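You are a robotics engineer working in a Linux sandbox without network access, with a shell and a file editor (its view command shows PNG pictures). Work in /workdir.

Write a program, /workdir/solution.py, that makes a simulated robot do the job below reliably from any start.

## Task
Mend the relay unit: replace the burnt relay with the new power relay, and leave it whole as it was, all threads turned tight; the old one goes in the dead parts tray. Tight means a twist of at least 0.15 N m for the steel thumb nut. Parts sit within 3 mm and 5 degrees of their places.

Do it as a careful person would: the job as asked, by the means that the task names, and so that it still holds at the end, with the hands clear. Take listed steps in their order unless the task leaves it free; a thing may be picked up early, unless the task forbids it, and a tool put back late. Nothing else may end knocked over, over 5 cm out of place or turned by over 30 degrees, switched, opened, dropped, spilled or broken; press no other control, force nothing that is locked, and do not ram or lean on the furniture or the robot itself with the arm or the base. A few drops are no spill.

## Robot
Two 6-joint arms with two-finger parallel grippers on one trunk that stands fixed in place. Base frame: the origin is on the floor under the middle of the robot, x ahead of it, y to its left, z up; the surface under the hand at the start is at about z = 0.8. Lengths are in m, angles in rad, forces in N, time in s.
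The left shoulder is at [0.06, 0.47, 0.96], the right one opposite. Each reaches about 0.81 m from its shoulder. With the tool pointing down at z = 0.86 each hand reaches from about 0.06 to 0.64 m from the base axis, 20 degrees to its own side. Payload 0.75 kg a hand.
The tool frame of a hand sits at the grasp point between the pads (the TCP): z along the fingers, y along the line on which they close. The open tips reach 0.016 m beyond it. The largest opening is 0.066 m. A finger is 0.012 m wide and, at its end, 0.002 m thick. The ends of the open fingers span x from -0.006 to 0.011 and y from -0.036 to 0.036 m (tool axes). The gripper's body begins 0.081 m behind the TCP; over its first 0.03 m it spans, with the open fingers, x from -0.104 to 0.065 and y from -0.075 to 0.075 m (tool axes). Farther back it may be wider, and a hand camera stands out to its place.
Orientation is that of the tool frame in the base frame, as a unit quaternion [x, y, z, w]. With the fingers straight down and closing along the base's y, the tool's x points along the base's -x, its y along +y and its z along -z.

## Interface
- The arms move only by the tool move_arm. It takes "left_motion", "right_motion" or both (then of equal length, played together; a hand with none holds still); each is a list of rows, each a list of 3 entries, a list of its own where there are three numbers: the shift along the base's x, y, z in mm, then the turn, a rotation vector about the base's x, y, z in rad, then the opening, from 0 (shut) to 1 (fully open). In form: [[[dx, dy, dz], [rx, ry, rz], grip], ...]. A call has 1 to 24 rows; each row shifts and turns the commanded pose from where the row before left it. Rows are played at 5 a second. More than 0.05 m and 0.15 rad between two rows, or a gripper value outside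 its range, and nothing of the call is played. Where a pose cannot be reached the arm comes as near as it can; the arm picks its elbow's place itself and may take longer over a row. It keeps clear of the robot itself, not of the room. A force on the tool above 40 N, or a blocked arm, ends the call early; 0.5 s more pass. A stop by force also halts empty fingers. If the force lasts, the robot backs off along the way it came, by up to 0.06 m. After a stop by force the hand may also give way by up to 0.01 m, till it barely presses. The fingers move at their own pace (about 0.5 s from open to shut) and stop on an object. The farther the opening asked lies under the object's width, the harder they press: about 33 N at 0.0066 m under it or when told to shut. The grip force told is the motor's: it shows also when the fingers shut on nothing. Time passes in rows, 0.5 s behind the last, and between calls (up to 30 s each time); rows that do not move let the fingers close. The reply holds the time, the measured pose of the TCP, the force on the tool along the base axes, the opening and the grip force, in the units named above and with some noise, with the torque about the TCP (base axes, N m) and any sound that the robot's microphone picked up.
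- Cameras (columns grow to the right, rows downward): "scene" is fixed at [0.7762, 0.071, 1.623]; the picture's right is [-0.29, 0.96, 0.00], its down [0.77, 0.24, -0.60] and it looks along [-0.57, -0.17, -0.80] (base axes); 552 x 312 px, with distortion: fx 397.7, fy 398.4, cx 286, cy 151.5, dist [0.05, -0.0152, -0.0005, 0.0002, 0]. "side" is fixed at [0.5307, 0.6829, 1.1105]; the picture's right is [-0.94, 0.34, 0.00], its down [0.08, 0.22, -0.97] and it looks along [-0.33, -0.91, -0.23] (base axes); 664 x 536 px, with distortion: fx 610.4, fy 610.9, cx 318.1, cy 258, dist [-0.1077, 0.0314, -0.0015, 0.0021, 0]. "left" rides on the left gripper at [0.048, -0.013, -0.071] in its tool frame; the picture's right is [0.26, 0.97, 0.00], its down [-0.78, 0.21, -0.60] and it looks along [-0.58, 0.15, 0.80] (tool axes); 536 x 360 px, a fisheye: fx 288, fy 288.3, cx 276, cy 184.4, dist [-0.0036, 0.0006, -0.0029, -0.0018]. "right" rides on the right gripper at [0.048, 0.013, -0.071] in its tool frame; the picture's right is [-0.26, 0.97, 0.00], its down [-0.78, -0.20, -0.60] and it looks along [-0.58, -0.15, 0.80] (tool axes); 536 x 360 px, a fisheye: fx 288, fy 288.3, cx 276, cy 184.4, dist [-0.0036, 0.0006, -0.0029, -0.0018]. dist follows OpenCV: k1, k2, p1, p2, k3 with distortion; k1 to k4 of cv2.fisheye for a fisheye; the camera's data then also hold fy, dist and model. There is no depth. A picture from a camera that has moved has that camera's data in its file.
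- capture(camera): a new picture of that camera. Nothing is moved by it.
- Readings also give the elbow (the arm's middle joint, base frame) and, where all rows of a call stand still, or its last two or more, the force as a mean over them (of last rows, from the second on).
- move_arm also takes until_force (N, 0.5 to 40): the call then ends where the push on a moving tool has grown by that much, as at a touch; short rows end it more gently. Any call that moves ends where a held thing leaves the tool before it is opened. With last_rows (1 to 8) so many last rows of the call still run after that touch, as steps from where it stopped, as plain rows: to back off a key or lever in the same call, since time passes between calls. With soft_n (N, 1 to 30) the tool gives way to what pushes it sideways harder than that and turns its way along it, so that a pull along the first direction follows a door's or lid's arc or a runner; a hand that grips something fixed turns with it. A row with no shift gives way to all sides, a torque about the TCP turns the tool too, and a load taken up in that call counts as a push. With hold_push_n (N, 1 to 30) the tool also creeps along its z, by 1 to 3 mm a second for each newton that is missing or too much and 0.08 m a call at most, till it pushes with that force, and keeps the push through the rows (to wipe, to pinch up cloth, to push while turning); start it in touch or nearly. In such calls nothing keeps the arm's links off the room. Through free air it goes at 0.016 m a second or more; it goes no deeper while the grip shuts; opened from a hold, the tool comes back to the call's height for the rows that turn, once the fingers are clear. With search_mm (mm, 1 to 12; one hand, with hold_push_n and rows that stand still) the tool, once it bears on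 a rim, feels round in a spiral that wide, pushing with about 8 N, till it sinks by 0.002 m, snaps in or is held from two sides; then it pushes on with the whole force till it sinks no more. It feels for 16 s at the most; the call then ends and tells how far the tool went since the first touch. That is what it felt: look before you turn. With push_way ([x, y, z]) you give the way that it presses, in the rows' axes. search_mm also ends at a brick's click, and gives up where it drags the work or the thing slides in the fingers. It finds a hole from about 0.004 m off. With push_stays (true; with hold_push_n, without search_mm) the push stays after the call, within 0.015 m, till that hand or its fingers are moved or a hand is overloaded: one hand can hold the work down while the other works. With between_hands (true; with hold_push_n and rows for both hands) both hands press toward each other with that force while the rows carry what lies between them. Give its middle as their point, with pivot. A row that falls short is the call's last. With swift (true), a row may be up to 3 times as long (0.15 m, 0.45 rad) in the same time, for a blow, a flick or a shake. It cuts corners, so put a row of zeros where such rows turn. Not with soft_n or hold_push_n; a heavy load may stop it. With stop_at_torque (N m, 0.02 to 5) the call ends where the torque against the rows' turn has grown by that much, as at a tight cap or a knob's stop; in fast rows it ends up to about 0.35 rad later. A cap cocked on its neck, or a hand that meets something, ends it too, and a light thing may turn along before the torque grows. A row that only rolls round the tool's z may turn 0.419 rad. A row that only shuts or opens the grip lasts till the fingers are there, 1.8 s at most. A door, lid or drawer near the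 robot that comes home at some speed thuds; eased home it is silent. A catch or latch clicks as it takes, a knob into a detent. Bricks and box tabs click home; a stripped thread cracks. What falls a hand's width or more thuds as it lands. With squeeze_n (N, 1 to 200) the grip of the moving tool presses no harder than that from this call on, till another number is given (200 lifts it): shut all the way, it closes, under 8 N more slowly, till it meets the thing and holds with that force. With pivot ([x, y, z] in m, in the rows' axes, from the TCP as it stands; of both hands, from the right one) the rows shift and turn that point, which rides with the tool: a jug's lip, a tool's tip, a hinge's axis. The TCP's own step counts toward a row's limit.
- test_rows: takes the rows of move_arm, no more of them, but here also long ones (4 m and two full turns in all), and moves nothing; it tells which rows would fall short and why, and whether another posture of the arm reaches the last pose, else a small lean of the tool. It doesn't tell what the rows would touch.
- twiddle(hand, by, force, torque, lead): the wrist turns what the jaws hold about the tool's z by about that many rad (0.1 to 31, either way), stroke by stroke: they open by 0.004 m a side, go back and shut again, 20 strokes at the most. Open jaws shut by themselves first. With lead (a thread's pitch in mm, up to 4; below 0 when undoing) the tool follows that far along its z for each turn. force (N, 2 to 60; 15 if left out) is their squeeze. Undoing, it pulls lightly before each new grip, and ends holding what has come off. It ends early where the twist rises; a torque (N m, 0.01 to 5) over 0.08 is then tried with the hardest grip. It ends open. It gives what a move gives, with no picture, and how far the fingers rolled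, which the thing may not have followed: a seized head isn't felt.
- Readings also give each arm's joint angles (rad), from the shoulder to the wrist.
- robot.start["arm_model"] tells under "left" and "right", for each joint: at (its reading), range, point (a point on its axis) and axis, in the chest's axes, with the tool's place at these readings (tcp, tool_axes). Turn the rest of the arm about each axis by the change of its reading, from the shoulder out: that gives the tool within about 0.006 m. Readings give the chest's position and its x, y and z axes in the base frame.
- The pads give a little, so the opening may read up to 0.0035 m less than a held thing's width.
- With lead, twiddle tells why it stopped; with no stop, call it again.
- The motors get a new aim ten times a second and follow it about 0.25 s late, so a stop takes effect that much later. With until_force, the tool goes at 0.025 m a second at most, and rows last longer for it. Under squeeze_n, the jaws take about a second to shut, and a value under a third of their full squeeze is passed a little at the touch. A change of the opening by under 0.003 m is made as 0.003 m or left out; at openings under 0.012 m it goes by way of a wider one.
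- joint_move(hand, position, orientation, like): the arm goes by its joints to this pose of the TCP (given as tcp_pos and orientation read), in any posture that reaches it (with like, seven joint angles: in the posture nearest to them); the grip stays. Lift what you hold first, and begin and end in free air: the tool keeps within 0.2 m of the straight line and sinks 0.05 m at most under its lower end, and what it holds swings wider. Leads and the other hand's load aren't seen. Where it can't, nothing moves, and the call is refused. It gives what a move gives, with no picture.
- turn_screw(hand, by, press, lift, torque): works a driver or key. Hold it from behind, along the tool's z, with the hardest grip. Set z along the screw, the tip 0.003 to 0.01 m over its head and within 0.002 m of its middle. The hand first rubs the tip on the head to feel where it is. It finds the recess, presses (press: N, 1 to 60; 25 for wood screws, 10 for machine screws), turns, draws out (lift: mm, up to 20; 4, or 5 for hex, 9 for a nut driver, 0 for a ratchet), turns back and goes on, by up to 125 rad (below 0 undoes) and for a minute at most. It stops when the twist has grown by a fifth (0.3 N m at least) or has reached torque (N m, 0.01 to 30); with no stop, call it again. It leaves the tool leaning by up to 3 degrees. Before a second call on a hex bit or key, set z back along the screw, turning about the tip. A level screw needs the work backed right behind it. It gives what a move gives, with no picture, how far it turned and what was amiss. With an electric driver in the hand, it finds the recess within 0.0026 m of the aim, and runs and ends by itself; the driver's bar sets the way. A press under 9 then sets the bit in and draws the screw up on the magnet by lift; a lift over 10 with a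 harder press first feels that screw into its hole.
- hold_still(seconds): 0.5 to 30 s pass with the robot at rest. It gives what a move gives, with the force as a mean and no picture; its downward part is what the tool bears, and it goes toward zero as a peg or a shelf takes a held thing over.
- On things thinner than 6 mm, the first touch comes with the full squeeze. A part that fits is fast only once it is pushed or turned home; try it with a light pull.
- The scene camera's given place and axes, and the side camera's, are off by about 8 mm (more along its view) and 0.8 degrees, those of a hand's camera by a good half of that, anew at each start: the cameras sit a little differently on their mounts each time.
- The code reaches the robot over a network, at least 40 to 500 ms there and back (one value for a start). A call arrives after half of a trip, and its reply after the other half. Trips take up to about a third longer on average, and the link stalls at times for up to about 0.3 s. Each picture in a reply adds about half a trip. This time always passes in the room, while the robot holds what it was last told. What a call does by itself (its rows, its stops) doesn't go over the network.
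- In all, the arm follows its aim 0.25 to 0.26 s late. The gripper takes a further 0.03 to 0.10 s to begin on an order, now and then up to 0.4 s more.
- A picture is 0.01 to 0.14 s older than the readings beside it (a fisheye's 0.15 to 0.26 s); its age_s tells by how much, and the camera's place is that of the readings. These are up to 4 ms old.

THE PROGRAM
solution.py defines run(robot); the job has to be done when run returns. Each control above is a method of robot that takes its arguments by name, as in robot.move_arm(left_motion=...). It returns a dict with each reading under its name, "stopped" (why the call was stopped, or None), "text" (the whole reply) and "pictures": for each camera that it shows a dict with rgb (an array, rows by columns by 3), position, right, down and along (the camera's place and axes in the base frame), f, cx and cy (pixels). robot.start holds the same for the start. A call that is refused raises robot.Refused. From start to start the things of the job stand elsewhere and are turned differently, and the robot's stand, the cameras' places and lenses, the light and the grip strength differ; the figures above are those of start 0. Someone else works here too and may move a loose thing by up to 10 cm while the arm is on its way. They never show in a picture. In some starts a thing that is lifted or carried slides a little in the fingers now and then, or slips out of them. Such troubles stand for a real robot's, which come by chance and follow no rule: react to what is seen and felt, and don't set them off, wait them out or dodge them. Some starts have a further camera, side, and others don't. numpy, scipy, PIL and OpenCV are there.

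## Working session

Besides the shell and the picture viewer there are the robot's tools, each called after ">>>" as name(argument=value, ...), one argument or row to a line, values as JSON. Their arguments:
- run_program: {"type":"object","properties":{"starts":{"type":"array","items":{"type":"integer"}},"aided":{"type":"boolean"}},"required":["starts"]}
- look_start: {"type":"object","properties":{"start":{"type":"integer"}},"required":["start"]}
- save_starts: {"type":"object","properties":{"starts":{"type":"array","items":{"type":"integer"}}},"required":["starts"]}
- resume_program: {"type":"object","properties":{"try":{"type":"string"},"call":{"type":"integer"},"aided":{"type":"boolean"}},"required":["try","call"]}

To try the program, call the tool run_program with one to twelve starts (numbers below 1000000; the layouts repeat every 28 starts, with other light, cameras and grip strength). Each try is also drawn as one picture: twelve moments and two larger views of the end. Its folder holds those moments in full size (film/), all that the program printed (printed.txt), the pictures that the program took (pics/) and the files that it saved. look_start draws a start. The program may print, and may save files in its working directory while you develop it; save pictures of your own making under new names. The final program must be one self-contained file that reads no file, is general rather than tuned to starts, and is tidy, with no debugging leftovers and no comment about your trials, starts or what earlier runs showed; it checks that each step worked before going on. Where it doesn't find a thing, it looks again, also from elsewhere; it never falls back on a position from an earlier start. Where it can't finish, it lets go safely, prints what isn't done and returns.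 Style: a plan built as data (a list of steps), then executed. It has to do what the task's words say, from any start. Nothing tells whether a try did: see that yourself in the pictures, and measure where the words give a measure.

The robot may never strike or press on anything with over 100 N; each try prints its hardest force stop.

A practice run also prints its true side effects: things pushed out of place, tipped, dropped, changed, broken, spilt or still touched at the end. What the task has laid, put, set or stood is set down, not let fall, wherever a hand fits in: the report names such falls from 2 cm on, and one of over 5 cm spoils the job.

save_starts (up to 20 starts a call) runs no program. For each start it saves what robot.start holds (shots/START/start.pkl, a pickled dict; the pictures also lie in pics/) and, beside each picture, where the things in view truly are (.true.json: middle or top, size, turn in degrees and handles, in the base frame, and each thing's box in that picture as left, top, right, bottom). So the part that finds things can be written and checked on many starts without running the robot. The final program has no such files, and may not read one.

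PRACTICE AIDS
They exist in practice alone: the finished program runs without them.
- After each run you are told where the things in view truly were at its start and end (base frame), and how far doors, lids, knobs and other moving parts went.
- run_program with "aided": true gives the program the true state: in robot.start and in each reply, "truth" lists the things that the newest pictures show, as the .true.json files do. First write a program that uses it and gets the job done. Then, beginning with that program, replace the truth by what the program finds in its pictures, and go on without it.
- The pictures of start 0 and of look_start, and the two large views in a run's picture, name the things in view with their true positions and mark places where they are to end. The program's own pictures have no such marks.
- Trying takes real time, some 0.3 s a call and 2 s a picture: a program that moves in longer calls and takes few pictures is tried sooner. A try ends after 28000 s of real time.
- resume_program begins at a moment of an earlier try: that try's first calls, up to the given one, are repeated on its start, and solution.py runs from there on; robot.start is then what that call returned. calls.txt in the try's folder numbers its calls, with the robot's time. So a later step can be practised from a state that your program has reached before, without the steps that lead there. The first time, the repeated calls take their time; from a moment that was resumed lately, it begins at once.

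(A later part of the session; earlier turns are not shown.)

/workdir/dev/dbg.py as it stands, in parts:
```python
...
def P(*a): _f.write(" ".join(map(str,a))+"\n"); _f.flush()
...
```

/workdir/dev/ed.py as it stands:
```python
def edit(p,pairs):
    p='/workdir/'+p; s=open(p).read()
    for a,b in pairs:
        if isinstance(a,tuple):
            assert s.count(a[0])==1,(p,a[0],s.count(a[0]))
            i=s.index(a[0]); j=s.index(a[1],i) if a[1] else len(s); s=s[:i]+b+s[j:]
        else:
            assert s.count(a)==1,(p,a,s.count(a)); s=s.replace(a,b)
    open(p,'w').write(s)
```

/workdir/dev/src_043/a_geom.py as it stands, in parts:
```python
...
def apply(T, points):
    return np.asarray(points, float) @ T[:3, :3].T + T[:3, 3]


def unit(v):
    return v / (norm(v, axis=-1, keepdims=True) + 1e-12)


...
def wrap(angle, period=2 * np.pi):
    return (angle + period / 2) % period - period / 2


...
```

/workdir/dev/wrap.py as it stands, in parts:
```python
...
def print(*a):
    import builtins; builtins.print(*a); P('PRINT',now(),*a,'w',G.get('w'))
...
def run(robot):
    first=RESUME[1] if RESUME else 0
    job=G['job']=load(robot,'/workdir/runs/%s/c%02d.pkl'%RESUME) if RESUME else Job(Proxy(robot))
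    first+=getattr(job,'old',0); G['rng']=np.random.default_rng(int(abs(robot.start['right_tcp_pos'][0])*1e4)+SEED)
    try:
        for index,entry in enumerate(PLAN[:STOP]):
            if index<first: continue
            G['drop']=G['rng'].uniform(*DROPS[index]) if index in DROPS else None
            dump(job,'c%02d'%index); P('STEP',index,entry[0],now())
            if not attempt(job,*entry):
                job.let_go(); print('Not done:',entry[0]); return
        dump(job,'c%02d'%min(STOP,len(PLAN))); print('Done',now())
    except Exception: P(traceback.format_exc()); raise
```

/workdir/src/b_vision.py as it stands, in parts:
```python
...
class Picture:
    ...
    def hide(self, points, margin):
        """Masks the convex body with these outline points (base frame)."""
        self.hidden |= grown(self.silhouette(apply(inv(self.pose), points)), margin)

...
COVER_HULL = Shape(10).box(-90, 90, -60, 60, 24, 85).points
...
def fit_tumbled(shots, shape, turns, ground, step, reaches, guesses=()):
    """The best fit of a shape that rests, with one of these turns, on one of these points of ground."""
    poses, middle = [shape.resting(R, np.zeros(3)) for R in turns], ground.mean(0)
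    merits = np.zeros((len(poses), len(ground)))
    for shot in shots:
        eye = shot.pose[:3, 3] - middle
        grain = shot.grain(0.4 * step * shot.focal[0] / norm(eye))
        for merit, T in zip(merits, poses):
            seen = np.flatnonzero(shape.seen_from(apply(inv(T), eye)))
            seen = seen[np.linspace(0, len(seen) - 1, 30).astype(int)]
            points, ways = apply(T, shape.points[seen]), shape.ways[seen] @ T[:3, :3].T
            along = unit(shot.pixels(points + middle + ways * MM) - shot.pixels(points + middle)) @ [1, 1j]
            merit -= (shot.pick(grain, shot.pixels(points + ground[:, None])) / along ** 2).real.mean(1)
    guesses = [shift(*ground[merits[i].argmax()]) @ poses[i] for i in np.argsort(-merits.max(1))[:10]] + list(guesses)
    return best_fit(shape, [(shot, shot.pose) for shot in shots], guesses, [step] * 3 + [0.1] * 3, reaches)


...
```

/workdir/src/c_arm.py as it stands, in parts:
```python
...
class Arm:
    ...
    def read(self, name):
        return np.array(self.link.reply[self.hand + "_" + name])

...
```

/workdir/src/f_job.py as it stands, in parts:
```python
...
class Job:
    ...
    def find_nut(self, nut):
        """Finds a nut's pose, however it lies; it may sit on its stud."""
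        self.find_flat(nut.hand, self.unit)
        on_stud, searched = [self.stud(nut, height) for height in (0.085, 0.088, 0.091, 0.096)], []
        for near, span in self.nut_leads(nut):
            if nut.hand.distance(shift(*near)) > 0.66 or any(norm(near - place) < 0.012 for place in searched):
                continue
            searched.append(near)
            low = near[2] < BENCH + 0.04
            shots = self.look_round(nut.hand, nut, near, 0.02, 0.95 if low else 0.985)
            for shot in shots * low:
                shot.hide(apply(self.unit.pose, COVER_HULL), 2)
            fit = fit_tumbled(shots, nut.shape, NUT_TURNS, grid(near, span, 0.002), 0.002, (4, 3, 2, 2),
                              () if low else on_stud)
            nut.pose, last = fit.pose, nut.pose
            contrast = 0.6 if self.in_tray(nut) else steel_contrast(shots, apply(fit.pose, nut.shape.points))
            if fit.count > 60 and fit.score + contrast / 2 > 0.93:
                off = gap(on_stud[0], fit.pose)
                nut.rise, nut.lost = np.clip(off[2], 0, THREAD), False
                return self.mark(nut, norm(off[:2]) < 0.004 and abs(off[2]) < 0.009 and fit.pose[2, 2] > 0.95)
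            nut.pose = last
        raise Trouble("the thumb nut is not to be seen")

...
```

```bash
cd /workdir && sed -n 280,490p src/f_job.py
```

```text
        hand.go(hand.leaned(place() @ inv(hand.hold), place()[:3, 3]), 0.0007)
        self.steer(hand, place)

    def seat(self, hand, place, clear, entered, force):
        """Lowers the load from a clear height till it has entered its place; where it catches, feels round."""
        def height():
            return hand.carried[2, 3] - place[2, 3]

        for offset in np.multiply(COMPASS, 0.0015):
            hand.settle(hand.tool[:3, 3] + apply(place, offset + UP * clear) - hand.carried[:3, 3], 0.0004)
            hand.creep(-UP * (clear + 0.004), 0.0025, 5)
            if height() > entered:
                hand.feel_in(force)
            if height() < entered:
                return
            hand.creep(UP * max(clear - height(), 0.002), 0.004, 12)
            hand.look()
        raise Trouble(f"the {hand.load.name} does not go into its place")

    def misfit(self, hand, part, place, play):
        """How far a part's top is seen from where it should be when the part sits at place()."""
        def top():
            return apply(place(), UP * part.level)

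        shot = self.approach(hand, self.unit, lambda: hand.view(top(), 0.005, top()[2]), (0.045,))
        guesses = [place() @ shift(z=z * MM) for z in (0, 3, 6, 9)]
        spread = [play, play, 0.004, 30 * play, 30 * play, 0.01]
        fit = best_fit(part.shape, [(shot, shot.pose)], guesses, spread, (4, 3, 2, 2))
        if fit.score < 0.4:
            part.lost = True
            raise Trouble(f"the {part.name} does not show in its place")
        return apply(fit.pose, UP * part.level) - top()

    # ---- small parts, however they lie

    def crowding(self, part, T):
        """By how much the open gripper, on its way in to this grip on a part, lacks room."""
        points, needs = GRIPPER
        points, needs = apply(T, np.vstack([points, points - UP * 0.025])), np.tile(needs, 2)
        rooms = [thing.shape.room(apply(inv(thing.pose), points)) for thing in self.others(part)
                 if norm(thing.pose[:3, 3] - T[:3, 3]) < thing.berth + 0.15]
        rooms.append(points[:, 2] - BENCH - 2 * (needs - 0.003))
        return max((needs - np.min(rooms, 0)).max(), 0)

    def best_grip(self, hand, part):
        """The best grip across a tumbled part: near to upright, square to the part, in reach and with room."""
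        M, choices = part.pose @ part.middle, []
        tips = [M[:3, 3] - UP * 0.003, M[:3, 3] + M[:3, 2] * part.leeway, M[:3, 3] + UP * part.leeway / 2]
        for face, slant, pitch, rank in product(range(part.faces), np.linspace(-0.3, 0.3, 5),
                                                np.linspace(-0.6, 0.6, 7), range(3)):
            y = M[:3, :3] @ spin(face * 2 * np.pi / part.faces)[:, 1]
            if abs(y[2]) < 0.72:
                level, side = unit(y * [1, 1, 0]), slant - np.arcsin(y[2])
                R = np.c_[np.cross(UP, level), level, -UP] @ rot([side, 0, 0]) @ rot([0, pitch, 0])
                T = pose(R, np.maximum(tips[rank], LOWEST)) @ inv(PAD)
                askew = abs(wrap(np.arccos(R[:, 2] @ M[:3, 2]), np.pi / 2))
                cost = (300 * self.crowding(part, T) + 100 * max(hand.stretch(T) - 0.585, 0) + 2 * abs(slant)
                        + 0.6 * abs(side) + 0.5 * abs(pitch) + 0.3 * askew + 5 * max(askew - 0.62, 0) + 0.3 * rank)
                choices.append((cost + self.chance.uniform(0, 0.1), T))
        choices = sorted(choices, key=lambda choice: choice[0])[:30]
        return min(choices, key=lambda choice: choice[0] + 0.05 * hand.roll_at(choice[1]) ** 2)[1]

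    def take_tumbled(self, hand, part, grip, *square):
        """Closes on a part's sides, which the pads set square and centre."""
        hand.grip, part.lost = 0.64, True
        hand.close_in(hand.within_roll(grip), 0.04, 0.006)
        hand.grasp(part)
        middle, part.lost = hand.hold @ part.middle, True
        middle[1, 3] = 0
        hand.hold = squared(middle, *[way @ hand.tool[:3, :3] for way in square], np.eye(3)[1]) @ inv(part.middle)
        hand.lift(0.03)

    def lay_out(self, hand, part, yard):
        """Sets a part down flat on free bench; one that lies gets its foot to the right."""
        if not hand.load:
            self.take_tumbled(hand, part, self.best_grip(hand, part))
        held = squared(hand.hold, np.eye(3)[1], UP)[:3, :3]
        R = max((spin(side * np.pi / 2) @ DOWN @ held for side in (1, -1)), key=lambda R: round(R[1, 2]))
        hand.put_down(part.shape.resting(R, yard))

    def tip_up(self, hand, part, yard):
        """Takes a laid-out part at a slant, turns it a quarter toward upright and sets it down again."""
        M = part.pose @ part.middle
        foot = unit(M[:3, 2] * [-1, -1, 0]) if M[2, 2] > -0.5 else np.array([0, -1, 0])
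        R = np.c_[foot, np.cross(foot, UP), -UP] @ rot([0, 0.61, 0])
        tip = np.maximum(M[:3, 3] + R[:, 2] * 0.004, LOWEST)
        self.take_tumbled(hand, part, pose(R, tip) @ inv(PAD), UP)
        R = rot(hand.tool[:3, 1] * (part.tip - np.pi / 2)) @ hand.carried[:3, :3]
        hand.put_down(part.shape.resting(R, yard + [0, 0.14, 0]), floor=0.885)

    def top_grip(self, hand, part):
        if isinstance(part, Relay):
            return hand.within_roll(part.pose @ pose(ALONG, UP * 0.047))
        point = part.pose[:3, 3]
        part.pose = pose(spin(hand.bearing(point)), point)
        return hand.leaned(part.pose @ self.nut_grip(part), point + UP * 0.0095)

    def set_upright(self, hand, part):
        """Brings a loose relay or nut onto its foot, with room to be taken from above."""
        for _ in range(9):
            if part.lost and not hand.load:
                self.find(hand, part)
            if part.fitted:
                return
            M = part.pose @ part.middle
            if not hand.load and M[2, 2] > 0.95 and self.crowding(part, self.top_grip(hand, part)) < 0.004:
                return
            yard = self.free_place(hand, part, YARD_ROOM, hand.shoulder + [0.34, 0, 0])
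            if not hand.load and max(M[1, 2], -M[2, 2]) > 0.9 and norm(M[:2, 3] - yard[:2]) < 0.04:
                self.tip_up(hand, part, yard)
            else:
                self.lay_out(hand, part, yard)
        raise Trouble(f"the {part.name} does not stay upright")

    def fetch(self, hand, part):
        """Takes a relay or nut from above, unless it turns out to sit in its place on the unit."""
        if part.lost or not hand.load:
            self.set_upright(hand, part)
            if not part.fitted:
                self.pick(hand, part, lambda: self.top_grip(hand, part))

    # ---- getting to know the bench

    def overviews(self):
        """Pictures of the whole bench: from the fixed cameras, then from the hands held high."""
        for hand in self.hands:
            hand.rest()
        for camera in ("scene", "side"):
            if camera in self.link.robot.start["pictures"]:
                yield self.link.overview(camera)
        for hand in self.hands:
            for side in (0.2, 0.45):
                hand.travel(pose(DOWN, [0.28, side * np.sign(hand.shoulder[1]), 1.1]), 0.02)
                yield hand.look()
            hand.rest()

    def spot_unit(self):
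        for picture in self.overviews():
            fit = spot_cover(picture, self.unit.shape)
            if fit and fit.score > 0.65:
                return pose(spin(heading(fit.pose)), [*fit.pose[:2, 3], BENCH])
        raise Trouble("the relay unit is not to be seen")

    def survey(self, hand, anchor):
        """Looks at the unit from several sides and calibrates the hand on it."""
        hand.grip, shots, top = 0.6, [], apply(anchor, [0, 0, 0.085])
        for back, height, roll, lean in SURVEY:
            R = spin(hand.bearing(top) + roll)
            view = pose(R @ rot([0, lean, 0]) @ DOWN, anchor[:3, 3] + R @ [-back, 0, height])
            view = hand.leaned(view, top, spare=0.008)
            view[2, 3] = max(view[2, 3], 0.958)
            hand.go(hand.leaned(view, spare=0.008), 0.03, 0.04)
            self.link.call("hold_still", seconds=0.5)
            shots.append(hand.shoot(masked=False))
        return learn_arm(hand, shots, self.unit.shape, anchor)

    def calibrate(self):
        """Both hands learn their true places from the unit, which the fixed camera watches meanwhile."""
        before = self.spot_unit()
        by_right = self.survey(self.use(self.right), before)
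        by_left = self.survey(self.use(self.left), by_right)
        if norm(gap(before, self.spot_unit()) * [1, 1, 0, 0, 0, 0.1]) > 0.007:
            raise Trouble("the unit has been moved")
        self.left.bias, self.unit.pose = by_right @ inv(by_left), by_right

    def map_bench(self):
        """Finds the bare bench, the tray, the new relay and its holder."""
        self.bench = Bench()
        for hand in self.hands:
            hand.grip = 1.0
            for side in (0.7, 0.5, 0.27):
                hand.travel(pose(DOWN, [0.3, side * np.sign(hand.shoulder[1]), 1.07]), 0.02)
                self.bench.add(hand.look())
            hand.rest()
        self.tray.pose = shift(0.03, 0.22) @ self.unit.pose
        self.find_flat(self.left, self.tray, 0.22)
        self.find_relay(self.right, self.relay)
        self.find_holder()

    def stand_relay(self):
        self.set_upright(self.use(self.right), self.relay)

    def choose_spots(self):
        """Finds places where the cover and the nuts can wait, and gives each nut to the nearer hand."""
        point = self.free_place(self.right, self.cover, COVER_ROOM, self.right.shoulder + [0.34, -0.35, 0])
        self.cover.spot = pose(spin(-np.pi / 2), point - UP * 0.024)
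        for index, nut in enumerate(self.nuts):
            stud = self.unit.pose @ shift(*nut.stud)
            nut.hand = min(self.hands, key=lambda hand: hand.distance(stud))
            wish = stud[:3, 3] + [0.1, 0, 0]
            point = self.free_place(nut.hand, nut, [(0, 0.05)], wish, [self.cover] + self.nuts[:index])
            nut.spot = pose(spin(nut.hand.bearing(point)), point)

    # ---- the nuts

    def stud(self, nut, height):
        """The pose of a nut whose foot is this high on its stud."""
        point = apply(self.unit.pose, [*nut.stud, height])
        return pose(spin(nut.hand.bearing(point)), point)

    def nut_grip(self, nut):
        """The tool's pose in the nut's frame: leaned as far as the way to the stud asks for."""
        top = self.stud(nut, 0.106)
        return inv(top) @ nut.hand.leaned(top @ pose(DOWN, UP * 0.02), apply(top, UP * 0.0095), spare=0.006)

    def aim_at_nut(self, nut, rise):
        """Where the tool has to be, as it points now, for a nut that is this far undone."""
        return self.stud(nut, 0.0945 + rise)[:3, 3] - nut.hand.tool[:3, 2] * 0.0105

    def ring_nut(self, nut, end):
        """Puts the open fingers round a nut, with the wrist wound up to this angle."""
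```

```bash
cd /workdir && cat src/c_arm.py
```

```text
# ---------------------------------------------------------------- arms

class Arm:
    """One arm, moved by true poses: joint offsets and friction are made up for."""

    JOINTS = [0, 1, 3, 4, 5, 6]
    HAND, REACH = 0.2, 0.598
    SLACK = np.array([4.0, 0.0, 8.0, 3.6, 3.2, 4.0]) * 1e-3

    def __init__(self, link, hand):
        self.link, self.hand = link, hand
        start = link.reply
        model = start["arm_model"][hand]
        chest = np.array(start["chest position"])
        self.home = pose(rot(rotvec(np.array(model["tool_axes"]).T)), model["tcp"] + chest)
        self.points = np.array(model["point"])[self.JOINTS] + chest
        axes = unit(np.array(model["axis"])[self.JOINTS])
        self.signs = np.r_[np.ones(5), np.sign(axes[5] @ self.home[:3, 2])]
        self.axes = axes * self.signs[:, None]
        self.zero = np.array(model["at"])[self.JOINTS] * self.signs
        self.shoulder = self.points[1]
        self.offsets, self.bias = np.zeros(6), np.eye(4)
        self.lag = np.zeros(6)
        self.grip = 1.0
        self.axis = -UP
        self.read_mount = inv(self.read_pose()) @ camera_pose(start["pictures"][hand])
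        self.mount = self.read_mount.copy()

    def read(self, name):
        return np.array(self.link.reply[self.hand + "_" + name])

    def read_pose(self):
        return pose(Rotation.from_quat(self.read("orientation")).as_matrix(), self.read("tcp_pos"))

    @property
    def width(self):
        return float(self.read("gripper_width"))

    def chain(self, q):
        """Tool pose and Jacobian at these joint angles."""
        T, points, axes = np.eye(4), np.zeros((6, 3)), np.zeros((6, 3))
        for j, R in enumerate(rot(self.axes * (q - self.zero)[:, None])):
            points[j], axes[j] = apply(T, self.points[j]), T[:3, :3] @ self.axes[j]
            T = T @ pose(R, self.points[j] - R @ self.points[j])
        T = T @ self.home
        return T, np.c_[np.cross(axes, T[:3, 3] - points), axes].T

    def solve(self, T, q):
        """Joint angles near q for a tool pose, and what they fall short by."""
        for _ in range(40):
            now, J = self.chain(q)
            error = gap(now, T)
            if np.abs(error).max() < 1e-5:
                break
            step = np.linalg.solve(J.T @ J + 1e-5 * np.eye(6), J.T @ error)
            q = q + step * min(1.0, 0.4 / np.abs(step).max())
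        return q, np.abs(error).max()

    def joints(self, read_pose=None):
        seed = self.read("joint angles")[self.JOINTS] * self.signs
        return self.solve(self.read_pose() if read_pose is None else read_pose, seed)[0]

    def tool_at(self, q):
        """The tool's true pose at these joint readings."""
        return self.bias @ self.chain(q + self.offsets)[0]

    def readings_at(self, T, q):
        """The joint readings, near q, at which the tool truly has this pose."""
        return self.solve(inv(self.bias) @ T, q + self.offsets)[0] - self.offsets

    @property
    def tool(self):
        return self.tool_at(self.joints())

    def slack(self, T):
        """Half the dead band of each joint; the shoulder's grows with its load."""
        slack = self.SLACK.copy()
        slack[1] = 0.0013 + 0.0215 * norm((T[:3, 3] - self.shoulder)[:2])
        return slack

    def bearing(self, point):
        """Direction from the shoulder to a point, seen from above."""
        return np.arctan2(point[1] - self.shoulder[1], point[0] - self.shoulder[0])

    def distance(self, T):
        """How far a pose is from the shoulder, seen from above."""
        return norm(T[:2, 3] - self.shoulder[:2])

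    def stretch(self, T):
        """How far the wrist is from the shoulder at this pose."""
        return norm(apply(inv(self.bias) @ T, [0, 0, -self.HAND]) - self.shoulder)

    def leaned(self, T, pivot=None, axis=None, spare=0.0):
        """This pose, leaned about the pivot just enough to bring it within reach."""
        pivot = shift(*(T[:3, 3] if pivot is None else pivot))
        inward = spin(self.bearing(T[:3, 3]))[:, 1] * -1
        axis = inward if axis is None else axis * np.sign(axis @ inward)
        for angle in np.arange(0, 0.8, 0.005):
            leaned = pivot @ pose(rot(axis * angle)) @ inv(pivot) @ T
            if self.stretch(leaned) < self.REACH - spare:
                return leaned
        raise Trouble(f"the {self.hand} hand does not reach there")

    def roll_at(self, T):
        """The wrist's roll at this pose."""
        seed = np.array([self.zero[0], 0, 1.2, 0, 1.3, 0])
        turned = self.bearing(T[:3, 3]) - self.bearing(self.home[:3, 3])
        seed[0] += turned * self.axes[0, 2]
        seed[5] = rotvec(self.chain(seed)[0][:3, :3].T @ T[:3, :3])[2]
        return wrap(self.readings_at(T, seed)[5])

    def route(self, goal, step, detour=0.0):
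        """Poses and joint readings along the straight line, unwinding the wrist if need be."""
        q, start = self.joints(), self.tool
        way, swing = goal[:3, 3] - start[:3, 3], swing_to(start[:3, 2], goal[:3, 2])
        roll = rotvec((rot(swing) @ start[:3, :3]).T @ goal[:3, :3])[2] + detour
        count = int(max(norm(way) / step, np.hypot(norm(swing), roll) / 0.125)) + 1
        route = []
        for share in np.arange(1, count + 1) / count:
            T = moved(start, np.r_[way, swing] * share) @ pose(spin(roll * share))
            q = self.readings_at(T, q)
            route.append((T, q))
        if abs(q[5]) > np.pi and not detour:
            return self.route(goal, step, wrap(q[5]) - q[5])
        return route

    def follow(self, goal, step):
        """Moves once along the straight line to a true pose; the arm's sag stays in its plane."""
        route, q = self.route(goal, step), self.joints()
        lag, aims, count = self.lag, [q + self.lag], len(route)
        for T, joints in route:
            last, q = q, joints
            lag = np.clip(lag + 10 * (q - last), -self.slack(T), self.slack(T))
            aims.append(q + lag)
        sag = swing_to(self.chain(aims[0])[0][:3, 2], self.axis)
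        poses = [turned(self.chain(aim)[0], rot(self.axes[0] * (aim[0] - aims[0][0])) @ sag) for aim in aims]
        steps = [gap(a, b) for a, b in zip(poses, poses[1:])]
        steps[-1:] = [steps[-1] * 0.65, steps[-1] * 0.35] if count > 1 else steps[-1:]
        self.play(steps + [np.zeros(6)])
        self.note_lag(lag, q - self.joints(), self.slack(goal))

    def slide(self, way, step=0.012):
        """Shifts the tool without a turn of its aim, which is the steadier kind of move."""
        q = self.joints()
        T, J = self.chain(q + self.offsets)
        slack, to_joints = self.slack(T), inv(J)[:, :3]
        count = int(norm(way) / step) + 1
        aims = np.outer(np.arange(1, count + 1) / count, way)
        wanted = aims.copy()
        for _ in range(200):
            lags = self.lag + aims @ to_joints.T
            aims += 0.3 * (wanted - (lags - np.clip(lags, -slack, slack)) @ J[:3].T)
        steps = np.diff(np.vstack([np.zeros(3), aims, aims[-1]]), axis=0)
        self.play(np.c_[steps, 0 * steps])
        lag = np.clip(lags[-1], -slack, slack)
        self.note_lag(lag, q + lags[-1] - lag - self.joints(), slack)

    def note_lag(self, lag, short, slack):
        """Keeps where each joint rests in its dead band; one that was dragged is at the edge."""
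        dragged = np.abs(lag) > 0.99 * slack
        self.lag = np.clip(lag + np.where(dragged, 0.2, 1.0) * short, -slack, slack)

    def go(self, goal, within=0.004, step=0.03):
        """Moves to a true pose and corrects until the tool is that near to it."""
        for _ in range(3):
            self.follow(goal, step)
            if norm(gap(self.tool, goal)[3:]) < (0.012 if within < 0.004 else 0.06):
                break
        self.settle(goal[:3, 3], within)
        if norm(gap(self.tool, goal) * [1, 1, 1, 0.05, 0.05, 0.05]) > within + 0.008:
            raise Trouble(f"the {self.hand} hand did not get to its place")

    def settle(self, point, within):
        for _ in range(10):
            way = point - self.tool[:3, 3]
            if norm(way * [1, 1, 0.5]) < within or norm(self.read("force")) > 25:
                break
            self.slide(way)

    def creep(self, way, stride, force):
        """Shifts the tool stride by stride, up or down; tells whether it got there unhindered."""
        start, along = self.tool[:3, 3], unit(way)
        for _ in range(int((2 * norm(way) + 0.04) / stride)):
            before = self.tool[:3, 3]
            rest = (start + way - before) @ along
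            if rest < 0.0007:
                return True
            asked = min(rest, stride)
            self.slide(along * asked + 0.7 * (start + way - before - along * rest), 0.005)
            push = -self.read("force")[2] * np.sign(along[2]) - force
            if push > 8 or push > 0 and (self.tool[:3, 3] - before) @ along < 0.5 * asked:
                break
        return False

    def feel_in(self, force):
        """Presses the load on the rim where it has caught, and feels round till it sinks."""
        self.play(np.zeros((3, 6)), hold_push_n=force, search_mm=3, push_way=[0, 0, -1])
        self.lag = np.zeros(6)

    def set_grip(self, width):
        self.grip = float(np.clip(width / 0.066, 0, 1))
        self.play(np.zeros((2, 6)))

    def shoot(self, masked=True):
        """A picture of the hand's camera, with its true place and the fingers masked."""
        shot = Picture(self.link.robot.capture(camera=self.hand)["pictures"][self.hand])
        shot.joints = self.joints(shot.pose @ inv(self.read_mount))
        shot.width = self.width
        return self.place(shot) if masked else shot

    def place(self, shot):
        shot.pose = self.tool_at(shot.joints) @ self.mount
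        shot.hidden = finger_mask(shot, self.mount, shot.width, 3)
        shot.balance(shot.smooth[~grown(~shot.hidden, 12)])
        return shot

    def rolls(self, angle, rise=0.0, pace=0.4):
        """Steps that roll the wrist alone, by this angle about the tool's z."""
        count = int(abs(angle) / pace) + 1
        return [np.r_[UP * rise, self.axis * angle] / count] * count

    def wind(self, *angles):
        """Rolls the wrist to each of these angles in turn."""
        self.play([step for turn in np.diff([self.joints()[5], *angles]) for step in self.rolls(turn)])

    def find_axis(self, end):
        """Rolls half a turn, up to this wrist angle, to learn the axis of the commanded pose."""
        self.wind(end - np.sign(end) * np.pi)
        before = self.read_pose()[:3, 2]
        self.play(self.rolls(np.sign(end) * np.pi))
        self.axis = unit(self.axis + (self.read_pose()[:3, 2] - before) / 2)

    def play(self, steps, **options):
        rows = []
        for step in steps:
            turn = 0.41 if norm(np.cross(step[3:], self.axis)) < 1e-6 else 0.145
            parts = int(max(norm(step[:3]) / 0.048, norm(step[3:]) / turn)) + 1
            rows += [[(step[:3] / parts / MM).tolist(), (step[3:] / parts).tolist(), self.grip]] * parts
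            self.axis = rot(step[3:]) @ self.axis
        for first in range(0, len(rows), 24):
            motion = {self.hand + "_motion": rows[first:first + 24]}
            reply = self.link.call("move_arm", **motion, **options)
            if reply["stopped"]:
                self.axis = self.read_pose()[:3, 2]
                break
        return reply


class Link:
    """The line to the robot; it keeps the newest readings."""

    def __init__(self, robot):
        self.robot, self.reply = robot, robot.start

    def call(self, control, **arguments):
        self.reply = getattr(self.robot, control)(**arguments)
        return self.reply

    def overview(self, camera):
        """A picture of a fixed camera, balanced on the robot's grey plinth."""
        picture = Picture(self.robot.capture(camera=camera)["pictures"][camera])
        plinth = picture.pixels(np.mgrid[0.02:0.18:9j, -0.35:0.35:30j, 0.83:0.83:1j].reshape(3, -1).T)
        picture.balance(picture.colours(plinth[picture.inside(plinth)]))
        return picture
```

```bash
cd /workdir && for s in 20 22 13 5 27 3; do echo == $s; grep -h "TWIST" runs/044_start$s/log.txt | cut -c1-230; done
```

```text
== 20
TWIST as found T[356 -148 892 y-117.0 t0]T[377 -80 849 y-117.0 t0]
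TWIST 0.1 True T[356 -148 892 y-133.0 t0]T[377 -80 849 y-117.0 t0]
TWIST 0.1 True T[356 -148 892 y-134.0 t0]T[377 -80 849 y-117.0 t0]
TWIST 0.13 True T[356 -148 892 y-135.0 t0]T[377 -80 849 y-117.0 t0]
TWIST 0.15 True T[356 -148 892 y-137.0 t0]T[377 -80 849 y-117.0 t0]
TWIST 0.165 True T[356 -148 892 y-138.0 t0]T[377 -80 849 y-117.0 t0]
TWIST 0.165 True T[356 -148 892 y-140.0 t0]T[377 -80 849 y-117.0 t0]
TWIST None False T[356 -148 892 y-145.0 t0]T[377 -80 849 y-118.0 t0]
TWIST None False T[356 -148 892 y-146.0 t0]T[377 -80 849 y-118.0 t0]
TWIST 0.2 False T[355 -148 892 y-148.0 t0]T[377 -80 849 y-118.0 t0]
TWIST 0.23 False T[355 -148 892 y-149.0 t0]T[377 -81 849 y-118.0 t0]
TWIST twiddle ['fingers rolled: 0.017', 'strokes: 2', 'stopped: the twist at the wrist rose to the torque asked for'] 0.1
TWIST after T[355 -148 892 y-149.0 t0]T[377 -81 849 y-118.0 t0]
== 22
TWIST as found T[475 -134 892 y-76.0 t0]T[447 -69 849 y-76.0 t0]
TWIST 0.1 True T[475 -134 892 y-86.0 t0]T[447 -69 849 y-76.0 t0]
TWIST 0.1 True T[475 -134 892 y-93.0 t0]T[447 -69 849 y-76.0 t0]
TWIST 0.13 True T[475 -134 892 y-94.0 t0]T[447 -69 849 y-76.0 t0]
TWIST 0.15 True T[475 -134 892 y-95.0 t0]T[447 -69 849 y-76.0 t0]
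TWIST 0.165 True T[475 -134 892 y-97.0 t0]T[447 -69 849 y-76.0 t0]
TWIST 0.165 False T[475 -134 892 y-99.0 t0]T[447 -69 849 y-76.0 t0]
TWIST None False T[475 -134 892 y-101.0 t0]T[447 -69 849 y-76.0 t0]
TWIST None False T[475 -134 892 y-101.0 t0]T[447 -69 849 y-76.0 t0]
TWIST 0.2 True T[475 -134 892 y-102.0 t0]T[447 -69 849 y-76.0 t0]
TWIST 0.23 True T[475 -134 892 y-103.0 t0]T[447 -69 849 y-76.0 t0]
TWIST twiddle ['fingers rolled: 0.017', 'strokes: 3', 'stopped: the arm has no room for the strokes'] 31.3
TWIST after T[476 -134 892 y-103.0 t0]T[447 -69 849 y-76.0 t0]
== 13
TWIST as found T[393 -163 892 y-79.0 t0]T[368 -97 849 y-79.0 t0]
TWIST 0.1 True T[392 -163 892 y-97.0 t0]T[368 -97 849 y-79.0 t0]
TWIST 0.1 True T[392 -164 892 y-98.0 t0]T[367 -97 849 y-79.0 t0]
TWIST 0.13 True T[392 -164 892 y-100.0 t0]T[367 -97 849 y-79.0 t0]
TWIST 0.15 True T[392 -164 892 y-104.0 t0]T[367 -97 849 y-79.0 t0]
TWIST 0.165 True T[392 -164 892 y-105.0 t0]T[367 -97 849 y-79.0 t0]
TWIST 0.165 True T[392 -164 892 y-104.0 t0]T[367 -97 849 y-79.0 t0]
TWIST None False T[392 -164 892 y-106.0 t0]T[367 -97 849 y-79.0 t0]
TWIST None False T[392 -164 892 y-107.0 t0]T[367 -97 849 y-79.0 t0]
TWIST 0.2 False T[392 -164 892 y-108.0 t0]T[367 -97 849 y-80.0 t0]
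TWIST 0.23 False T[392 -164 892 y-110.0 t0]T[367 -97 849 y-80.0 t0]
TWIST twiddle ['fingers rolled: 0.227', 'strokes: 2', 'stopped: the twist at the wrist rose to the torque asked for'] 0.0
TWIST after T[392 -164 892 y-110.0 t0]T[367 -97 849 y-80.0 t0]
== 5
TWIST as found T[299 -97 892 y-91.0 t0]T[288 -27 849 y-91.0 t0]
TWIST 0.1 True T[299 -97 892 y-106.0 t0]T[288 -27 849 y-91.0 t0]
TWIST 0.1 True T[299 -97 892 y-110.0 t0]T[288 -27 849 y-91.0 t0]
TWIST 0.13 True T[299 -97 892 y-111.0 t0]T[288 -27 849 y-91.0 t0]
TWIST 0.15 True T[299 -97 892 y-114.0 t0]T[288 -27 849 y-91.0 t0]
TWIST 0.165 True T[299 -97 892 y-117.0 t0]T[288 -27 849 y-91.0 t0]
TWIST 0.165 True T[299 -97 892 y-118.0 t0]T[288 -27 849 y-91.0 t0]
TWIST None False T[299 -97 892 y-118.0 t0]T[288 -27 849 y-91.0 t0]
TWIST None False T[299 -97 892 y-119.0 t0]T[288 -27 849 y-91.0 t0]
TWIST 0.2 True T[299 -97 892 y-120.0 t0]T[288 -27 849 y-91.0 t0]
TWIST 0.23 True T[299 -97 892 y-120.0 t0]T[288 -27 849 y-91.0 t0]
TWIST twiddle ['fingers rolled: 0.105', 'strokes: 1', 'stopped: the grip shut on nothing'] 33.6
TWIST after T[300 -97 892 y-124.0 t0]T[289 -27 849 y-91.0 t0]
== 27
TWIST as found T[394 -70 892 y-108.0 t0]T[405 0 849 y-108.0 t0]
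TWIST 0.1 True T[394 -70 892 y-121.0 t0]T[405 0 849 y-108.0 t0]
TWIST 0.1 True T[395 -70 892 y-128.0 t0]T[405 0 849 y-108.0 t0]
TWIST 0.13 True T[394 -70 892 y-132.0 t0]T[405 0 849 y-108.0 t0]
TWIST 0.15 True T[394 -70 892 y-132.0 t0]T[405 0 849 y-108.0 t0]
TWIST 0.165 True T[394 -70 892 y-132.0 t0]T[405 0 849 y-108.0 t0]
TWIST 0.165 True T[394 -70 892 y-133.0 t0]T[405 0 849 y-108.0 t0]
TWIST None False T[394 -70 892 y-134.0 t0]T[405 0 849 y-108.0 t0]
TWIST None False T[394 -70 892 y-135.0 t0]T[405 0 849 y-108.0 t0]
TWIST 0.2 True T[394 -70 892 y-135.0 t0]T[405 0 849 y-108.0 t0]
TWIST 0.23 True T[394 -70 892 y-135.0 t0]T[405 0 849 y-108.0 t0]
TWIST twiddle ['fingers rolled: 0.593', 'strokes: 1'] 0.0
TWIST after T[394 -70 892 y-136.0 t0]T[405 0 849 y-108.0 t0]
== 3
TWIST as found T[330 -125 892 y-109.0 t0]T[342 -55 849 y-109.0 t0]
TWIST 0.1 True T[330 -125 892 y-119.0 t0]T[341 -55 849 y-109.0 t0]
TWIST 0.1 True T[329 -125 892 y-129.0 t0]T[341 -55 849 y-109.0 t0]
TWIST 0.13 True T[329 -125 892 y-131.0 t0]T[341 -55 849 y-110.0 t0]
TWIST 0.15 True T[329 -125 892 y-132.0 t0]T[341 -55 849 y-110.0 t0]
TWIST 0.165 True T[329 -125 892 y-132.0 t0]T[341 -55 849 y-110.0 t0]
TWIST 0.165 True T[329 -125 892 y-132.0 t0]T[341 -55 849 y-110.0 t0]
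TWIST None False T[328 -125 892 y-139.0 t0]T[341 -55 849 y-110.0 t0]
TWIST None False T[328 -125 892 y-139.0 t0]T[341 -55 849 y-110.0 t0]
TWIST 0.2 True T[328 -125 892 y-139.0 t0]T[341 -55 849 y-110.0 t0]
TWIST 0.23 False T[328 -125 892 y-141.0 t0]T[340 -55 849 y-110.0 t0]
TWIST twiddle ['fingers rolled: 0.087', 'strokes: 2', 'stopped: the twist at the wrist rose to the torque asked for'] 0.1
TWIST after T[328 -125 892 y-141.0 t0]T[340 -55 849 y-110.0 t0]
```

```bash
cd /workdir && python3 - <<'E'
exec(open('dev/ed.py').read())
edit('src/f_job.py',[("""            for shot in shots * low:
                shot.hide(apply(self.unit.pose, COVER_HULL), 2)
""","""            if low:
                for shot in shots:
                    shot.hide(apply(self.unit.pose, COVER_HULL), 2)
""")])
E
sed -n '/STEP 4/,$p' runs/044_start20/log.txt | cut -c1-170 | head -70; for s in 20 22 13 5 27 3 9 14 16 18 19 23; do echo $s $(grep -c "see .* OK" runs/044_start$s/log.txt) $(grep -c "see .* FAIL" runs/044_start$s/log.txt); done
```

```text
STEP 4 take off the left nut #213 t363
   see p050 relay unit OK 0.92/123 d [0.8 0.5 0.3 7.5 2.8 -1.6] at [381.7 -86.7 800.0] -118.4 T[377 -81 849 y-118.0 t0]
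   see p051 relay unit OK 0.86/112 d [0.0 -0.1 0.2 -2.6 -0.4 -0.2] at [381.7 -86.8 800.2] -118.4 T[377 -81 849 y-118.0 t0]
   axis changed by [11.8 -6.2 -0.1] sag [21.4 26.5 1.3] tool z [32.7 -8.0 -999.4]
   creep r [-0.4 0.3 -21.1] True went [-1.0 -0.4 -21.7] F [10.6 13.5  0.4] #230 t386
   see p052 relay unit OK 0.86/298 d [-0.5 -0.8 0.2 -1.0 5.7 -0.4] at [381.2 -87.6 800.4] -118.4 T[377 -81 849 y-118.0 t0]
   stroke 0.9 -5.50 False to -5.49 err [0.8 1.4 -0.2] #240 t399
   see p053 relay unit OK 0.87/302 d [-0.2 -0.1 -0.2 -0.3 -0.1 -0.2] at [381.0 -87.8 800.2] -118.4 T[377 -81 849 y-118.0 t0]
   stroke 1.7 -5.50 False to -5.50 err [-0.3 1.0 0.0] #247 t412
   see p054 relay unit OK 0.87/299 d [0.1 -0.0 -0.1 -0.9 0.4 0.7] at [381.1 -87.8 800.2] -118.4 T[377 -81 849 y-118.0 t0]
   stroke 2.6 -5.50 False to -5.49 err [0.9 1.6 1.0] #256 t427
   see p055 relay unit OK 0.86/297 d [0.4 0.2 0.2 2.0 -3.7 -2.2] at [381.6 -87.6 800.4] -118.5 T[377 -81 849 y-118.0 t0]
   stroke 3.5 -5.50 False to -5.52 err [-0.2 -0.8 0.2] #265 t442
   see p056 relay unit OK 0.89/310 d [-0.2 -0.2 -0.2 -2.1 3.2 2.6] at [381.3 -87.8 800.2] -118.3 T[377 -81 849 y-118.0 t0]
   stroke 4.4 -5.50 False to -5.50 err [-1.2 -0.9 1.4] #273 t456
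   see p057 relay unit OK 0.89/311 d [-0.1 -0.0 -0.1 0.5 0.3 -0.3] at [381.2 -87.8 800.1] -118.4 T[377 -81 849 y-118.0 t0]
   stroke 5.2 -5.50 False to -5.49 err [0.3 1.2 1.6] #282 t471
   see p058 relay unit OK 0.85/294 d [0.0 0.2 0.1 -0.3 0.6 -0.9] at [381.3 -87.6 800.3] -118.4 T[377 -81 849 y-118.0 t0]
   stroke 6.0 -5.50 False to -5.50 err [-0.7 0.2 0.8] #290 t485
  grasp right thumb nut w 0.022 f 33.3 hold [-0.2 -0.3 20.4] moved [-0.1 0.5 0.1] #296 t493
   creep r [0.0 0.0 13.0] True went [0.0 0.1 13.3] F [ -7.9 -10.2  -2.8] #304 t502
   !! #307 t506 ['heard: thud']
INJECTED DROP thumb nut [446.0 -208.2 926.8] #307 t506
PRINT #310 t511 Could not take off the left nut: the thumb nut slipped out of the right hand. w 0.022
   see p059 relay unit OK 0.96/395 d [1.2 -0.8 -0.2 -4.4 -13.9 -0.7] at [382.5 -88.5 800.1] -118.5 T[377 -81 849 y-118.0 t0]
Traceback (most recent call last):
  File "solution.py", line 2211, in run
    if not attempt(job,*entry):
           ~~~~~~~^^^^^^^^^^^^
  File "solution.py", line 2048, in attempt
    step(job, *arguments)
    ~~~~^^^^^^^^^^^^^^^^^
  File "solution.py", line 1779, in take_nut_off
    self.fetch_nut(nut)
    ~~~~~~~~~~~~~~^^^^^
  File "solution.py", line 1773, in fetch_nut
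    self.fetch(self.use(nut.hand), nut)
    ~~~~~~~~~~^^^^^^^^^^^^^^^^^^^^^^^^^
  File "solution.py", line 1634, in fetch
    self.set_upright(hand, part)
    ~~~~~~~~~~~~~~~~^^^^^^^^^^^^
  File "solution.py", line 1618, in set_upright
    self.find(hand, part)
    ~~~~~~~~~^^^^^^^^^^^^
  File "solution.py", line 1467, in find
    self.find_nut(thing)
    ~~~~~~~~~~~~~^^^^^^^
  File "solution.py", line 1399, in find_nut
    for shot in shots * low:
                ~~~~~~^~~~~
TypeError: can't multiply sequence by non-int of type 'numpy.bool'

20 24 0
22 24 0
13 24 0
5 24 0
27 24 0
3 24 0
9 24 0
14 24 0
16 24 0
18 24 0
19 24 0
23 24 0
```

```bash
cd /workdir && python3 - <<'E'
exec(open('dev/ed.py').read())
edit('dev/wrap.py',[("except Exception: P(traceback.format_exc()); raise","except Exception as e: P(traceback.format_exc()); print('CRASH',repr(e)[:100])")])
E
cat > dev/x.py <<'E'
PLAN=[PLAN[0],PLAN[1],PLAN[3],PLAN[4],PLAN[5],PLAN[12],PLAN[13],PLAN[14],PLAN[15],PLAN[16]]
DROPS={3:(0.01,0.2),4:(0.01,0.2),5:(0.1,0.3),7:(0.1,0.3)}
E
cat mk.sh; ./mk.sh dev/wrap.py dev/x.py && python3 dev/lint.py | grep -v "unused local" | head; cat dev/dbg.py
```

```text
#!/bin/bash
cd /workdir; cat src/[a-y]_*.py dev/dbg.py "$@" > solution.py; python3 -m py_compile solution.py
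unused globals set()
unknown attrs ['Refused', 'as_matrix', 'as_rotvec', 'capture', 'fun', 'normal', 'start', 'undistortPoints', 'uniform', 'x']
unused attrs []
long lines [499, 667] total 2063

# ---- development helpers
import pickle,os
np.set_printoptions(precision=2, suppress=True, linewidth=200)
_f=open('log.txt','a')
def P(*a): _f.write(" ".join(map(str,a))+"\n"); _f.flush()
def draw(pic,shape,T,sc=2,gam=0.7,im=None,col=(0,255,255)):
    if im is None: im=cv2.resize((255*(pic.rgb/255.)**gam).astype(np.uint8),None,fx=sc,fy=sc,interpolation=cv2.INTER_CUBIC)
    if shape is not None:
        for u in outline(pic,shape,T)[1]: cv2.circle(im,tuple(np.round(((u+0.5)*sc-0.5)*16).astype(int).tolist()),14,col,-1,cv2.LINE_AA,4)
    return im
def save(name,im): cv2.imwrite(name+'.png',np.ascontiguousarray(im[...,::-1]))
def things(r,name): return [t for t in r['truth'] if t['name']==name and 'centre' in t]
def show(A,tag=''):
    r=A.link.reply; h=A.hand
    P(tag,'t',r['time'],'p',A.tool[:3,3]*1000,'F',r[h+'_force'],'T',r[h+'_wrist_torque'],'w',r[h+'_gripper_width'],r[h+'_grip_force'],'roll',r[h+'_joint angles'][6],r['stopped'],extra(r))
def extra(r):
    return [l for l in r['text'].split('\n') if not l.startswith(('time:','left_','right_','chest ','left joints','right joints'))]
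def keep(name,**k): pickle.dump(k,open(name+'.pkl','wb'))
def armstate(A): return {k:v for k,v in A.__dict__.items() if k!='link'}
def restore(L,d):
    A=Arm.__new__(Arm); A.__dict__.update(d); A.link=L; return A
```

>>> run_program(
  starts=[20,22,13,5,27,3,9,14,16,18,19,23],
  aided=true,
)

```text
start 20: the program ran to its end; ended at 1915 s after 1217 calls; force stops 0; side effects: none; picture: runs/045_start20/film.png
truly, at the start (base frame, m): relay unit middle [0.377, -0.08, 0.849], turned -117.0 degrees; unit cover middle [0.377, -0.08, 0.864], turned -117.0 degrees; power relay middle [0.442, -0.296, 0.822], turned -106.0 degrees; steel thumb nut middle [0.42, -0.024, 0.892], turned -117.0 degrees; steel thumb nut middle [0.356, -0.148, 0.892], turned -117.0 degrees; dead parts tray top [0.416, 0.135, 0.804], turned -76.0 degrees; dead parts tray middle [0.416, 0.135, 0.812], turned -76.0 degrees; jumper board middle [0.567, 0.017, 0.811], turned -73.0 degrees; edge connector adapter middle [0.55, -0.049, 0.804], turned -95.0 degrees; relay holder middle [0.444, -0.263, 0.814], turned -70.0 degrees; printer port bracket middle [0.627, 0.028, 0.813], turned -82.0 degrees; 20-pin memory chip marked 006 middle [0.554, -0.1, 0.805], turned -102.0 degrees; clear relay middle [0.598, -0.058, 0.812], turned -83.0 degrees; 20-pin memory chip marked 005 middle [0.564, -0.101, 0.805], turned -112.0 degrees; chip tester power switch middle [0.567, 0.344, 0.845], slid to 0.0 (shut 0.0, open 0.012); 16-pin memory chip middle [0.578, -0.104, 0.805], turned -98.0 degrees
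truly, at the end (base frame, m): relay unit middle [0.379, -0.093, 0.849], turned -126.0 degrees; unit cover middle [0.379, -0.093, 0.864], turned -126.0 degrees; power relay middle [0.444, -0.296, 0.822], turned -107.0 degrees; steel thumb nut middle [0.429, -0.043, 0.892], turned 45.0 degrees; steel thumb nut middle [0.347, -0.157, 0.892], turned 147.0 degrees; dead parts tray top [0.416, 0.135, 0.804], turned -76.0 degrees; cell contact slider middle [0.55, -0.459, 0.839], slid to 0.0 (shut 0.0, open 0.007); spare memory chip middle [0.524, 0.532, 0.806], turned -90.0 degrees; cell tester load key middle [0.568, -0.509, 0.828], slid to -0.0 (shut 0.0, open 0.002); spare memory chip middle [0.55, 0.532, 0.806], turned -98.0 degrees; aa battery middle [0.56, -0.577, 0.807], turned 0.0 degrees; chip tray middle [0.55, 0.56, 0.805], turned -90.0 degrees; aa battery middle [0.56, -0.605, 0.807], turned 0.0 degrees; aa battery middle [0.56, -0.633, 0.807], turned 0.0 degrees; cell tester middle [0.58, -0.485, 0.821], turned -90.0 degrees; spare memory chip middle [0.576, 0.532, 0.806], turned -82.0 degrees
truly, parts that move: chip tester power switch slides from 0 (shut) to 12 (open) mm: 0 at the start, 0 to 0 on the way, 0 at the end; cell contact slider slides from 0 (shut) to 7 (open) mm: 0 at the start, 0 to 0 on the way, 0 at the end; cell tester load key slides from 0 (shut) to 2 (open) mm: -0 at the start, -0 to -0 on the way, -0 at the end; chip tester test key slides from 0 (shut) to 2 (open) mm: -0 at the start, -0 to -0 on the way, -0 at the end; test socket lid turns from 0 (shut) to 105 (open) degrees: -0 at the start, -0 to -0 on the way, -0 at the end; sprung cell contact slides from 0 (shut) to 4 (open) mm: -0 at the start, -0 to -0 on the way, -0 at the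 end
Could not take off the left nut: the thumb nut slipped out of the right hand.
Could not take off the right nut: the thumb nut slipped out of the right hand.
Could not take off the right nut: the right arm was stopped: stopped in row 13 (right hand): the held thing left the tool; the commanded pose is now the measured one.
Could not take off the right nut: the right arm was stopped: stopped in row 8 (right hand): the held thing left the tool; the commanded pose is now the measured one.
Could not put the right nut on: the thumb nut slipped out of the right hand.
Could not put the right nut on: something is in the way of the right fingers.
Could not put the left nut on: the thumb nut slipped out of the right hand.
Done #1217 t1915

start 22: the program ran to its end; ended at 813 s after 427 calls; force stops 0; side effects: none; picture: runs/045_start22/film.png
truly, at the start (base frame, m): relay unit middle [0.447, -0.069, 0.849], turned -76.0 degrees; unit cover middle [0.447, -0.069, 0.864], turned -76.0 degrees; power relay middle [0.485, -0.31, 0.822], turned 98.0 degrees; steel thumb nut middle [0.442, 0.002, 0.892], turned -76.0 degrees; steel thumb nut middle [0.475, -0.134, 0.892], turned -76.0 degrees; dead parts tray top [0.46, 0.137, 0.804], turned -79.0 degrees; dead parts tray middle [0.46, 0.137, 0.812], turned -79.0 degrees; relay holder middle [0.504, -0.344, 0.814], turned -123.0 degrees; 20-pin memory chip marked 006 middle [0.654, -0.1, 0.805], turned -102.0 degrees; tin signal modulator middle [0.678, -0.193, 0.813], turned -98.0 degrees; 20-pin memory chip marked 005 middle [0.664, -0.101, 0.805], turned -112.0 degrees; red wire middle [0.681, -0.217, 0.803]; edge connector adapter middle [0.65, -0.049, 0.804], turned -95.0 degrees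; orange wire middle [0.689, -0.216, 0.805]; 16-pin memory chip middle [0.678, -0.104, 0.805], turned -98.0 degrees; blue wire middle [0.69, -0.231, 0.804]
truly, at the end (base frame, m): relay unit middle [0.447, -0.068, 0.849], turned -76.0 degrees; unit cover middle [0.447, -0.068, 0.864], turned -76.0 degrees; power relay middle [0.485, -0.31, 0.822], turned 98.0 degrees; steel thumb nut middle [0.503, 0.096, 0.816], turned 172.0 degrees; steel thumb nut middle [0.475, -0.133, 0.892], turned -76.0 degrees; dead parts tray top [0.46, 0.137, 0.804], turned -79.0 degrees; relay holder middle [0.504, -0.344, 0.814], turned -123.0 degrees; spare memory chip middle [0.624, 0.532, 0.806], turned -90.0 degrees; cell tester load key middle [0.668, -0.509, 0.828], slid to -0.0 (shut 0.0, open 0.002); spare memory chip middle [0.65, 0.532, 0.806], turned -98.0 degrees; chip tray middle [0.65, 0.56, 0.805], turned -90.0 degrees; aa battery middle [0.66, -0.577, 0.807], turned 0.0 degrees; aa battery middle [0.66, -0.605, 0.807], turned 0.0 degrees; aa battery middle [0.66, -0.633, 0.807], turned 0.0 degrees; chip tester test key middle [0.668, 0.412, 0.84], slid to -0.0 (shut 0.0, open 0.002); cell tester middle [0.68, -0.485, 0.821], turned -90.0 degrees
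truly, parts that move: chip tester power switch slides from 0 (shut) to 12 (open) mm: 0 at the start, 0 to 0 on the way, 0 at the end; chip tester test key slides from 0 (shut) to 2 (open) mm: -0 at the start, -0 to -0 on the way, -0 at the end; cell contact slider slides from 0 (shut) to 7 (open) mm: 0 at the start, 0 to 0 on the way, 0 at the end; cell tester load key slides from 0 (shut) to 2 (open) mm: -0 at the start, -0 to -0 on the way, -0 at the end; test socket lid turns from 0 (shut) to 105 (open) degrees: -0 at the start, -0 to -0 on the way, -0 at the end; sprung cell contact slides from 0 (shut) to 4 (open) mm: -0 at the start, -0 to -0 on the way, -0 at the end
Could not take off the left nut: the thumb nut slipped out of the left hand.
Could not take off the left nut: the thumb nut is not to be seen.
Could not take off the left nut: the thumb nut is not to be seen.
Could not take off the left nut: the thumb nut is not to be seen.
Could not take off the left nut: the thumb nut is not to be seen.
Not done: take off the left nut

start 13: the program ran to its end; ended at 1762 s after 966 calls; force stops 0; side effects: none; picture: runs/045_start13/film.png
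truly, at the start (base frame, m): relay unit middle [0.368, -0.097, 0.849], turned -79.0 degrees; unit cover middle [0.368, -0.097, 0.864], turned -79.0 degrees; power relay middle [0.423, -0.264, 0.822], turned -18.0 degrees; steel thumb nut middle [0.366, -0.026, 0.892], turned -79.0 degrees; steel thumb nut middle [0.393, -0.163, 0.892], turned -79.0 degrees; dead parts tray top [0.434, 0.14, 0.804], turned -79.0 degrees; dead parts tray middle [0.434, 0.14, 0.812], turned -79.0 degrees; jumper board middle [0.567, 0.017, 0.811], turned -73.0 degrees; edge connector adapter middle [0.55, -0.049, 0.804], turned -95.0 degrees; relay holder middle [0.391, -0.29, 0.814], turned -122.0 degrees; 20-pin memory chip marked 006 middle [0.554, -0.1, 0.805], turned -102.0 degrees; 20-pin memory chip marked 005 middle [0.564, -0.101, 0.805], turned -112.0 degrees; clear relay middle [0.598, -0.058, 0.812], turned -83.0 degrees; 16-pin memory chip middle [0.578, -0.104, 0.805], turned -98.0 degrees; printer port bracket middle [0.627, 0.028, 0.813], turned -82.0 degrees; slot cover middle [0.597, -0.128, 0.805], turned -59.0 degrees
truly, at the end (base frame, m): relay unit middle [0.362, -0.102, 0.849], turned -84.0 degrees; unit cover middle [0.363, -0.102, 0.864], turned -84.0 degrees; power relay middle [0.423, -0.264, 0.822], turned -18.0 degrees; steel thumb nut middle [0.46, -0.41, 0.807], turned 20.0 degrees; steel thumb nut middle [0.349, -0.306, 0.817], turned -167.0 degrees; dead parts tray top [0.434, 0.14, 0.804], turned -79.0 degrees; spare memory chip middle [0.524, 0.532, 0.806], turned -90.0 degrees; aa battery middle [0.56, -0.577, 0.807], turned 0.0 degrees; spare memory chip middle [0.55, 0.532, 0.806], turned -98.0 degrees; chip tray middle [0.55, 0.56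, 0.805], turned -90.0 degrees; aa battery middle [0.56, -0.605, 0.807], turned 0.0 degrees; cell tester middle [0.58, -0.485, 0.821], turned -90.0 degrees; aa battery middle [0.56, -0.633, 0.807], turned 0.0 degrees; relay holder middle [0.391, -0.29, 0.814], turned -122.0 degrees; chip tester test key middle [0.568, 0.412, 0.84], slid to -0.0 (shut 0.0, open 0.002); spare memory chip middle [0.576, 0.532, 0.806], turned -82.0 degrees
truly, parts that move: cell contact slider slides from 0 (shut) to 7 (open) mm: 0 at the start, 0 to 0 on the way, 0 at the end; chip tester test key slides from 0 (shut) to 2 (open) mm: -0 at the start, -0 to -0 on the way, -0 at the end; test socket lid turns from 0 (shut) to 105 (open) degrees: -0 at the start, -0 to -0 on the way, -0 at the end; chip tester power switch slides from 0 (shut) to 12 (open) mm: 0 at the start, 0 to 0 on the way, 0 at the end; sprung cell contact slides from 0 (shut) to 4 (open) mm: -0 at the start, -0 to -0 on the way, -0 at the end; cell tester load key slides from 0 (shut) to 2 (open) mm: -0 at the start, -0 to -0 on the way, -0 at the end
Could not take off the left nut: the thumb nut slipped out of the right hand.
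Could not take off the right nut: the thumb nut slipped out of the right hand.
Could not take off the right nut: the right arm was stopped: stopped in row 13 (right hand): the held thing left the tool; the commanded pose is now the measured one.
Could not take off the right nut: the right arm was stopped: stopped in row 7 (right hand): the held thing left the tool; the commanded pose is now the measured one.
Could not put the right nut on: the thumb nut slipped out of the right hand.
Could not put the right nut on: something is in the way of the right fingers.
Could not put the right nut on: something is in the way of the right fingers.
Could not put the right nut on: something is in the way of the right fingers.
Could not put the right nut on: something is in the way of the right fingers.
Not done: put the right nut on

start 5: the program ran to its end; ended at 2243 s after 1396 calls; force stops 0; side effects: none; picture: runs/045_start5/film.png
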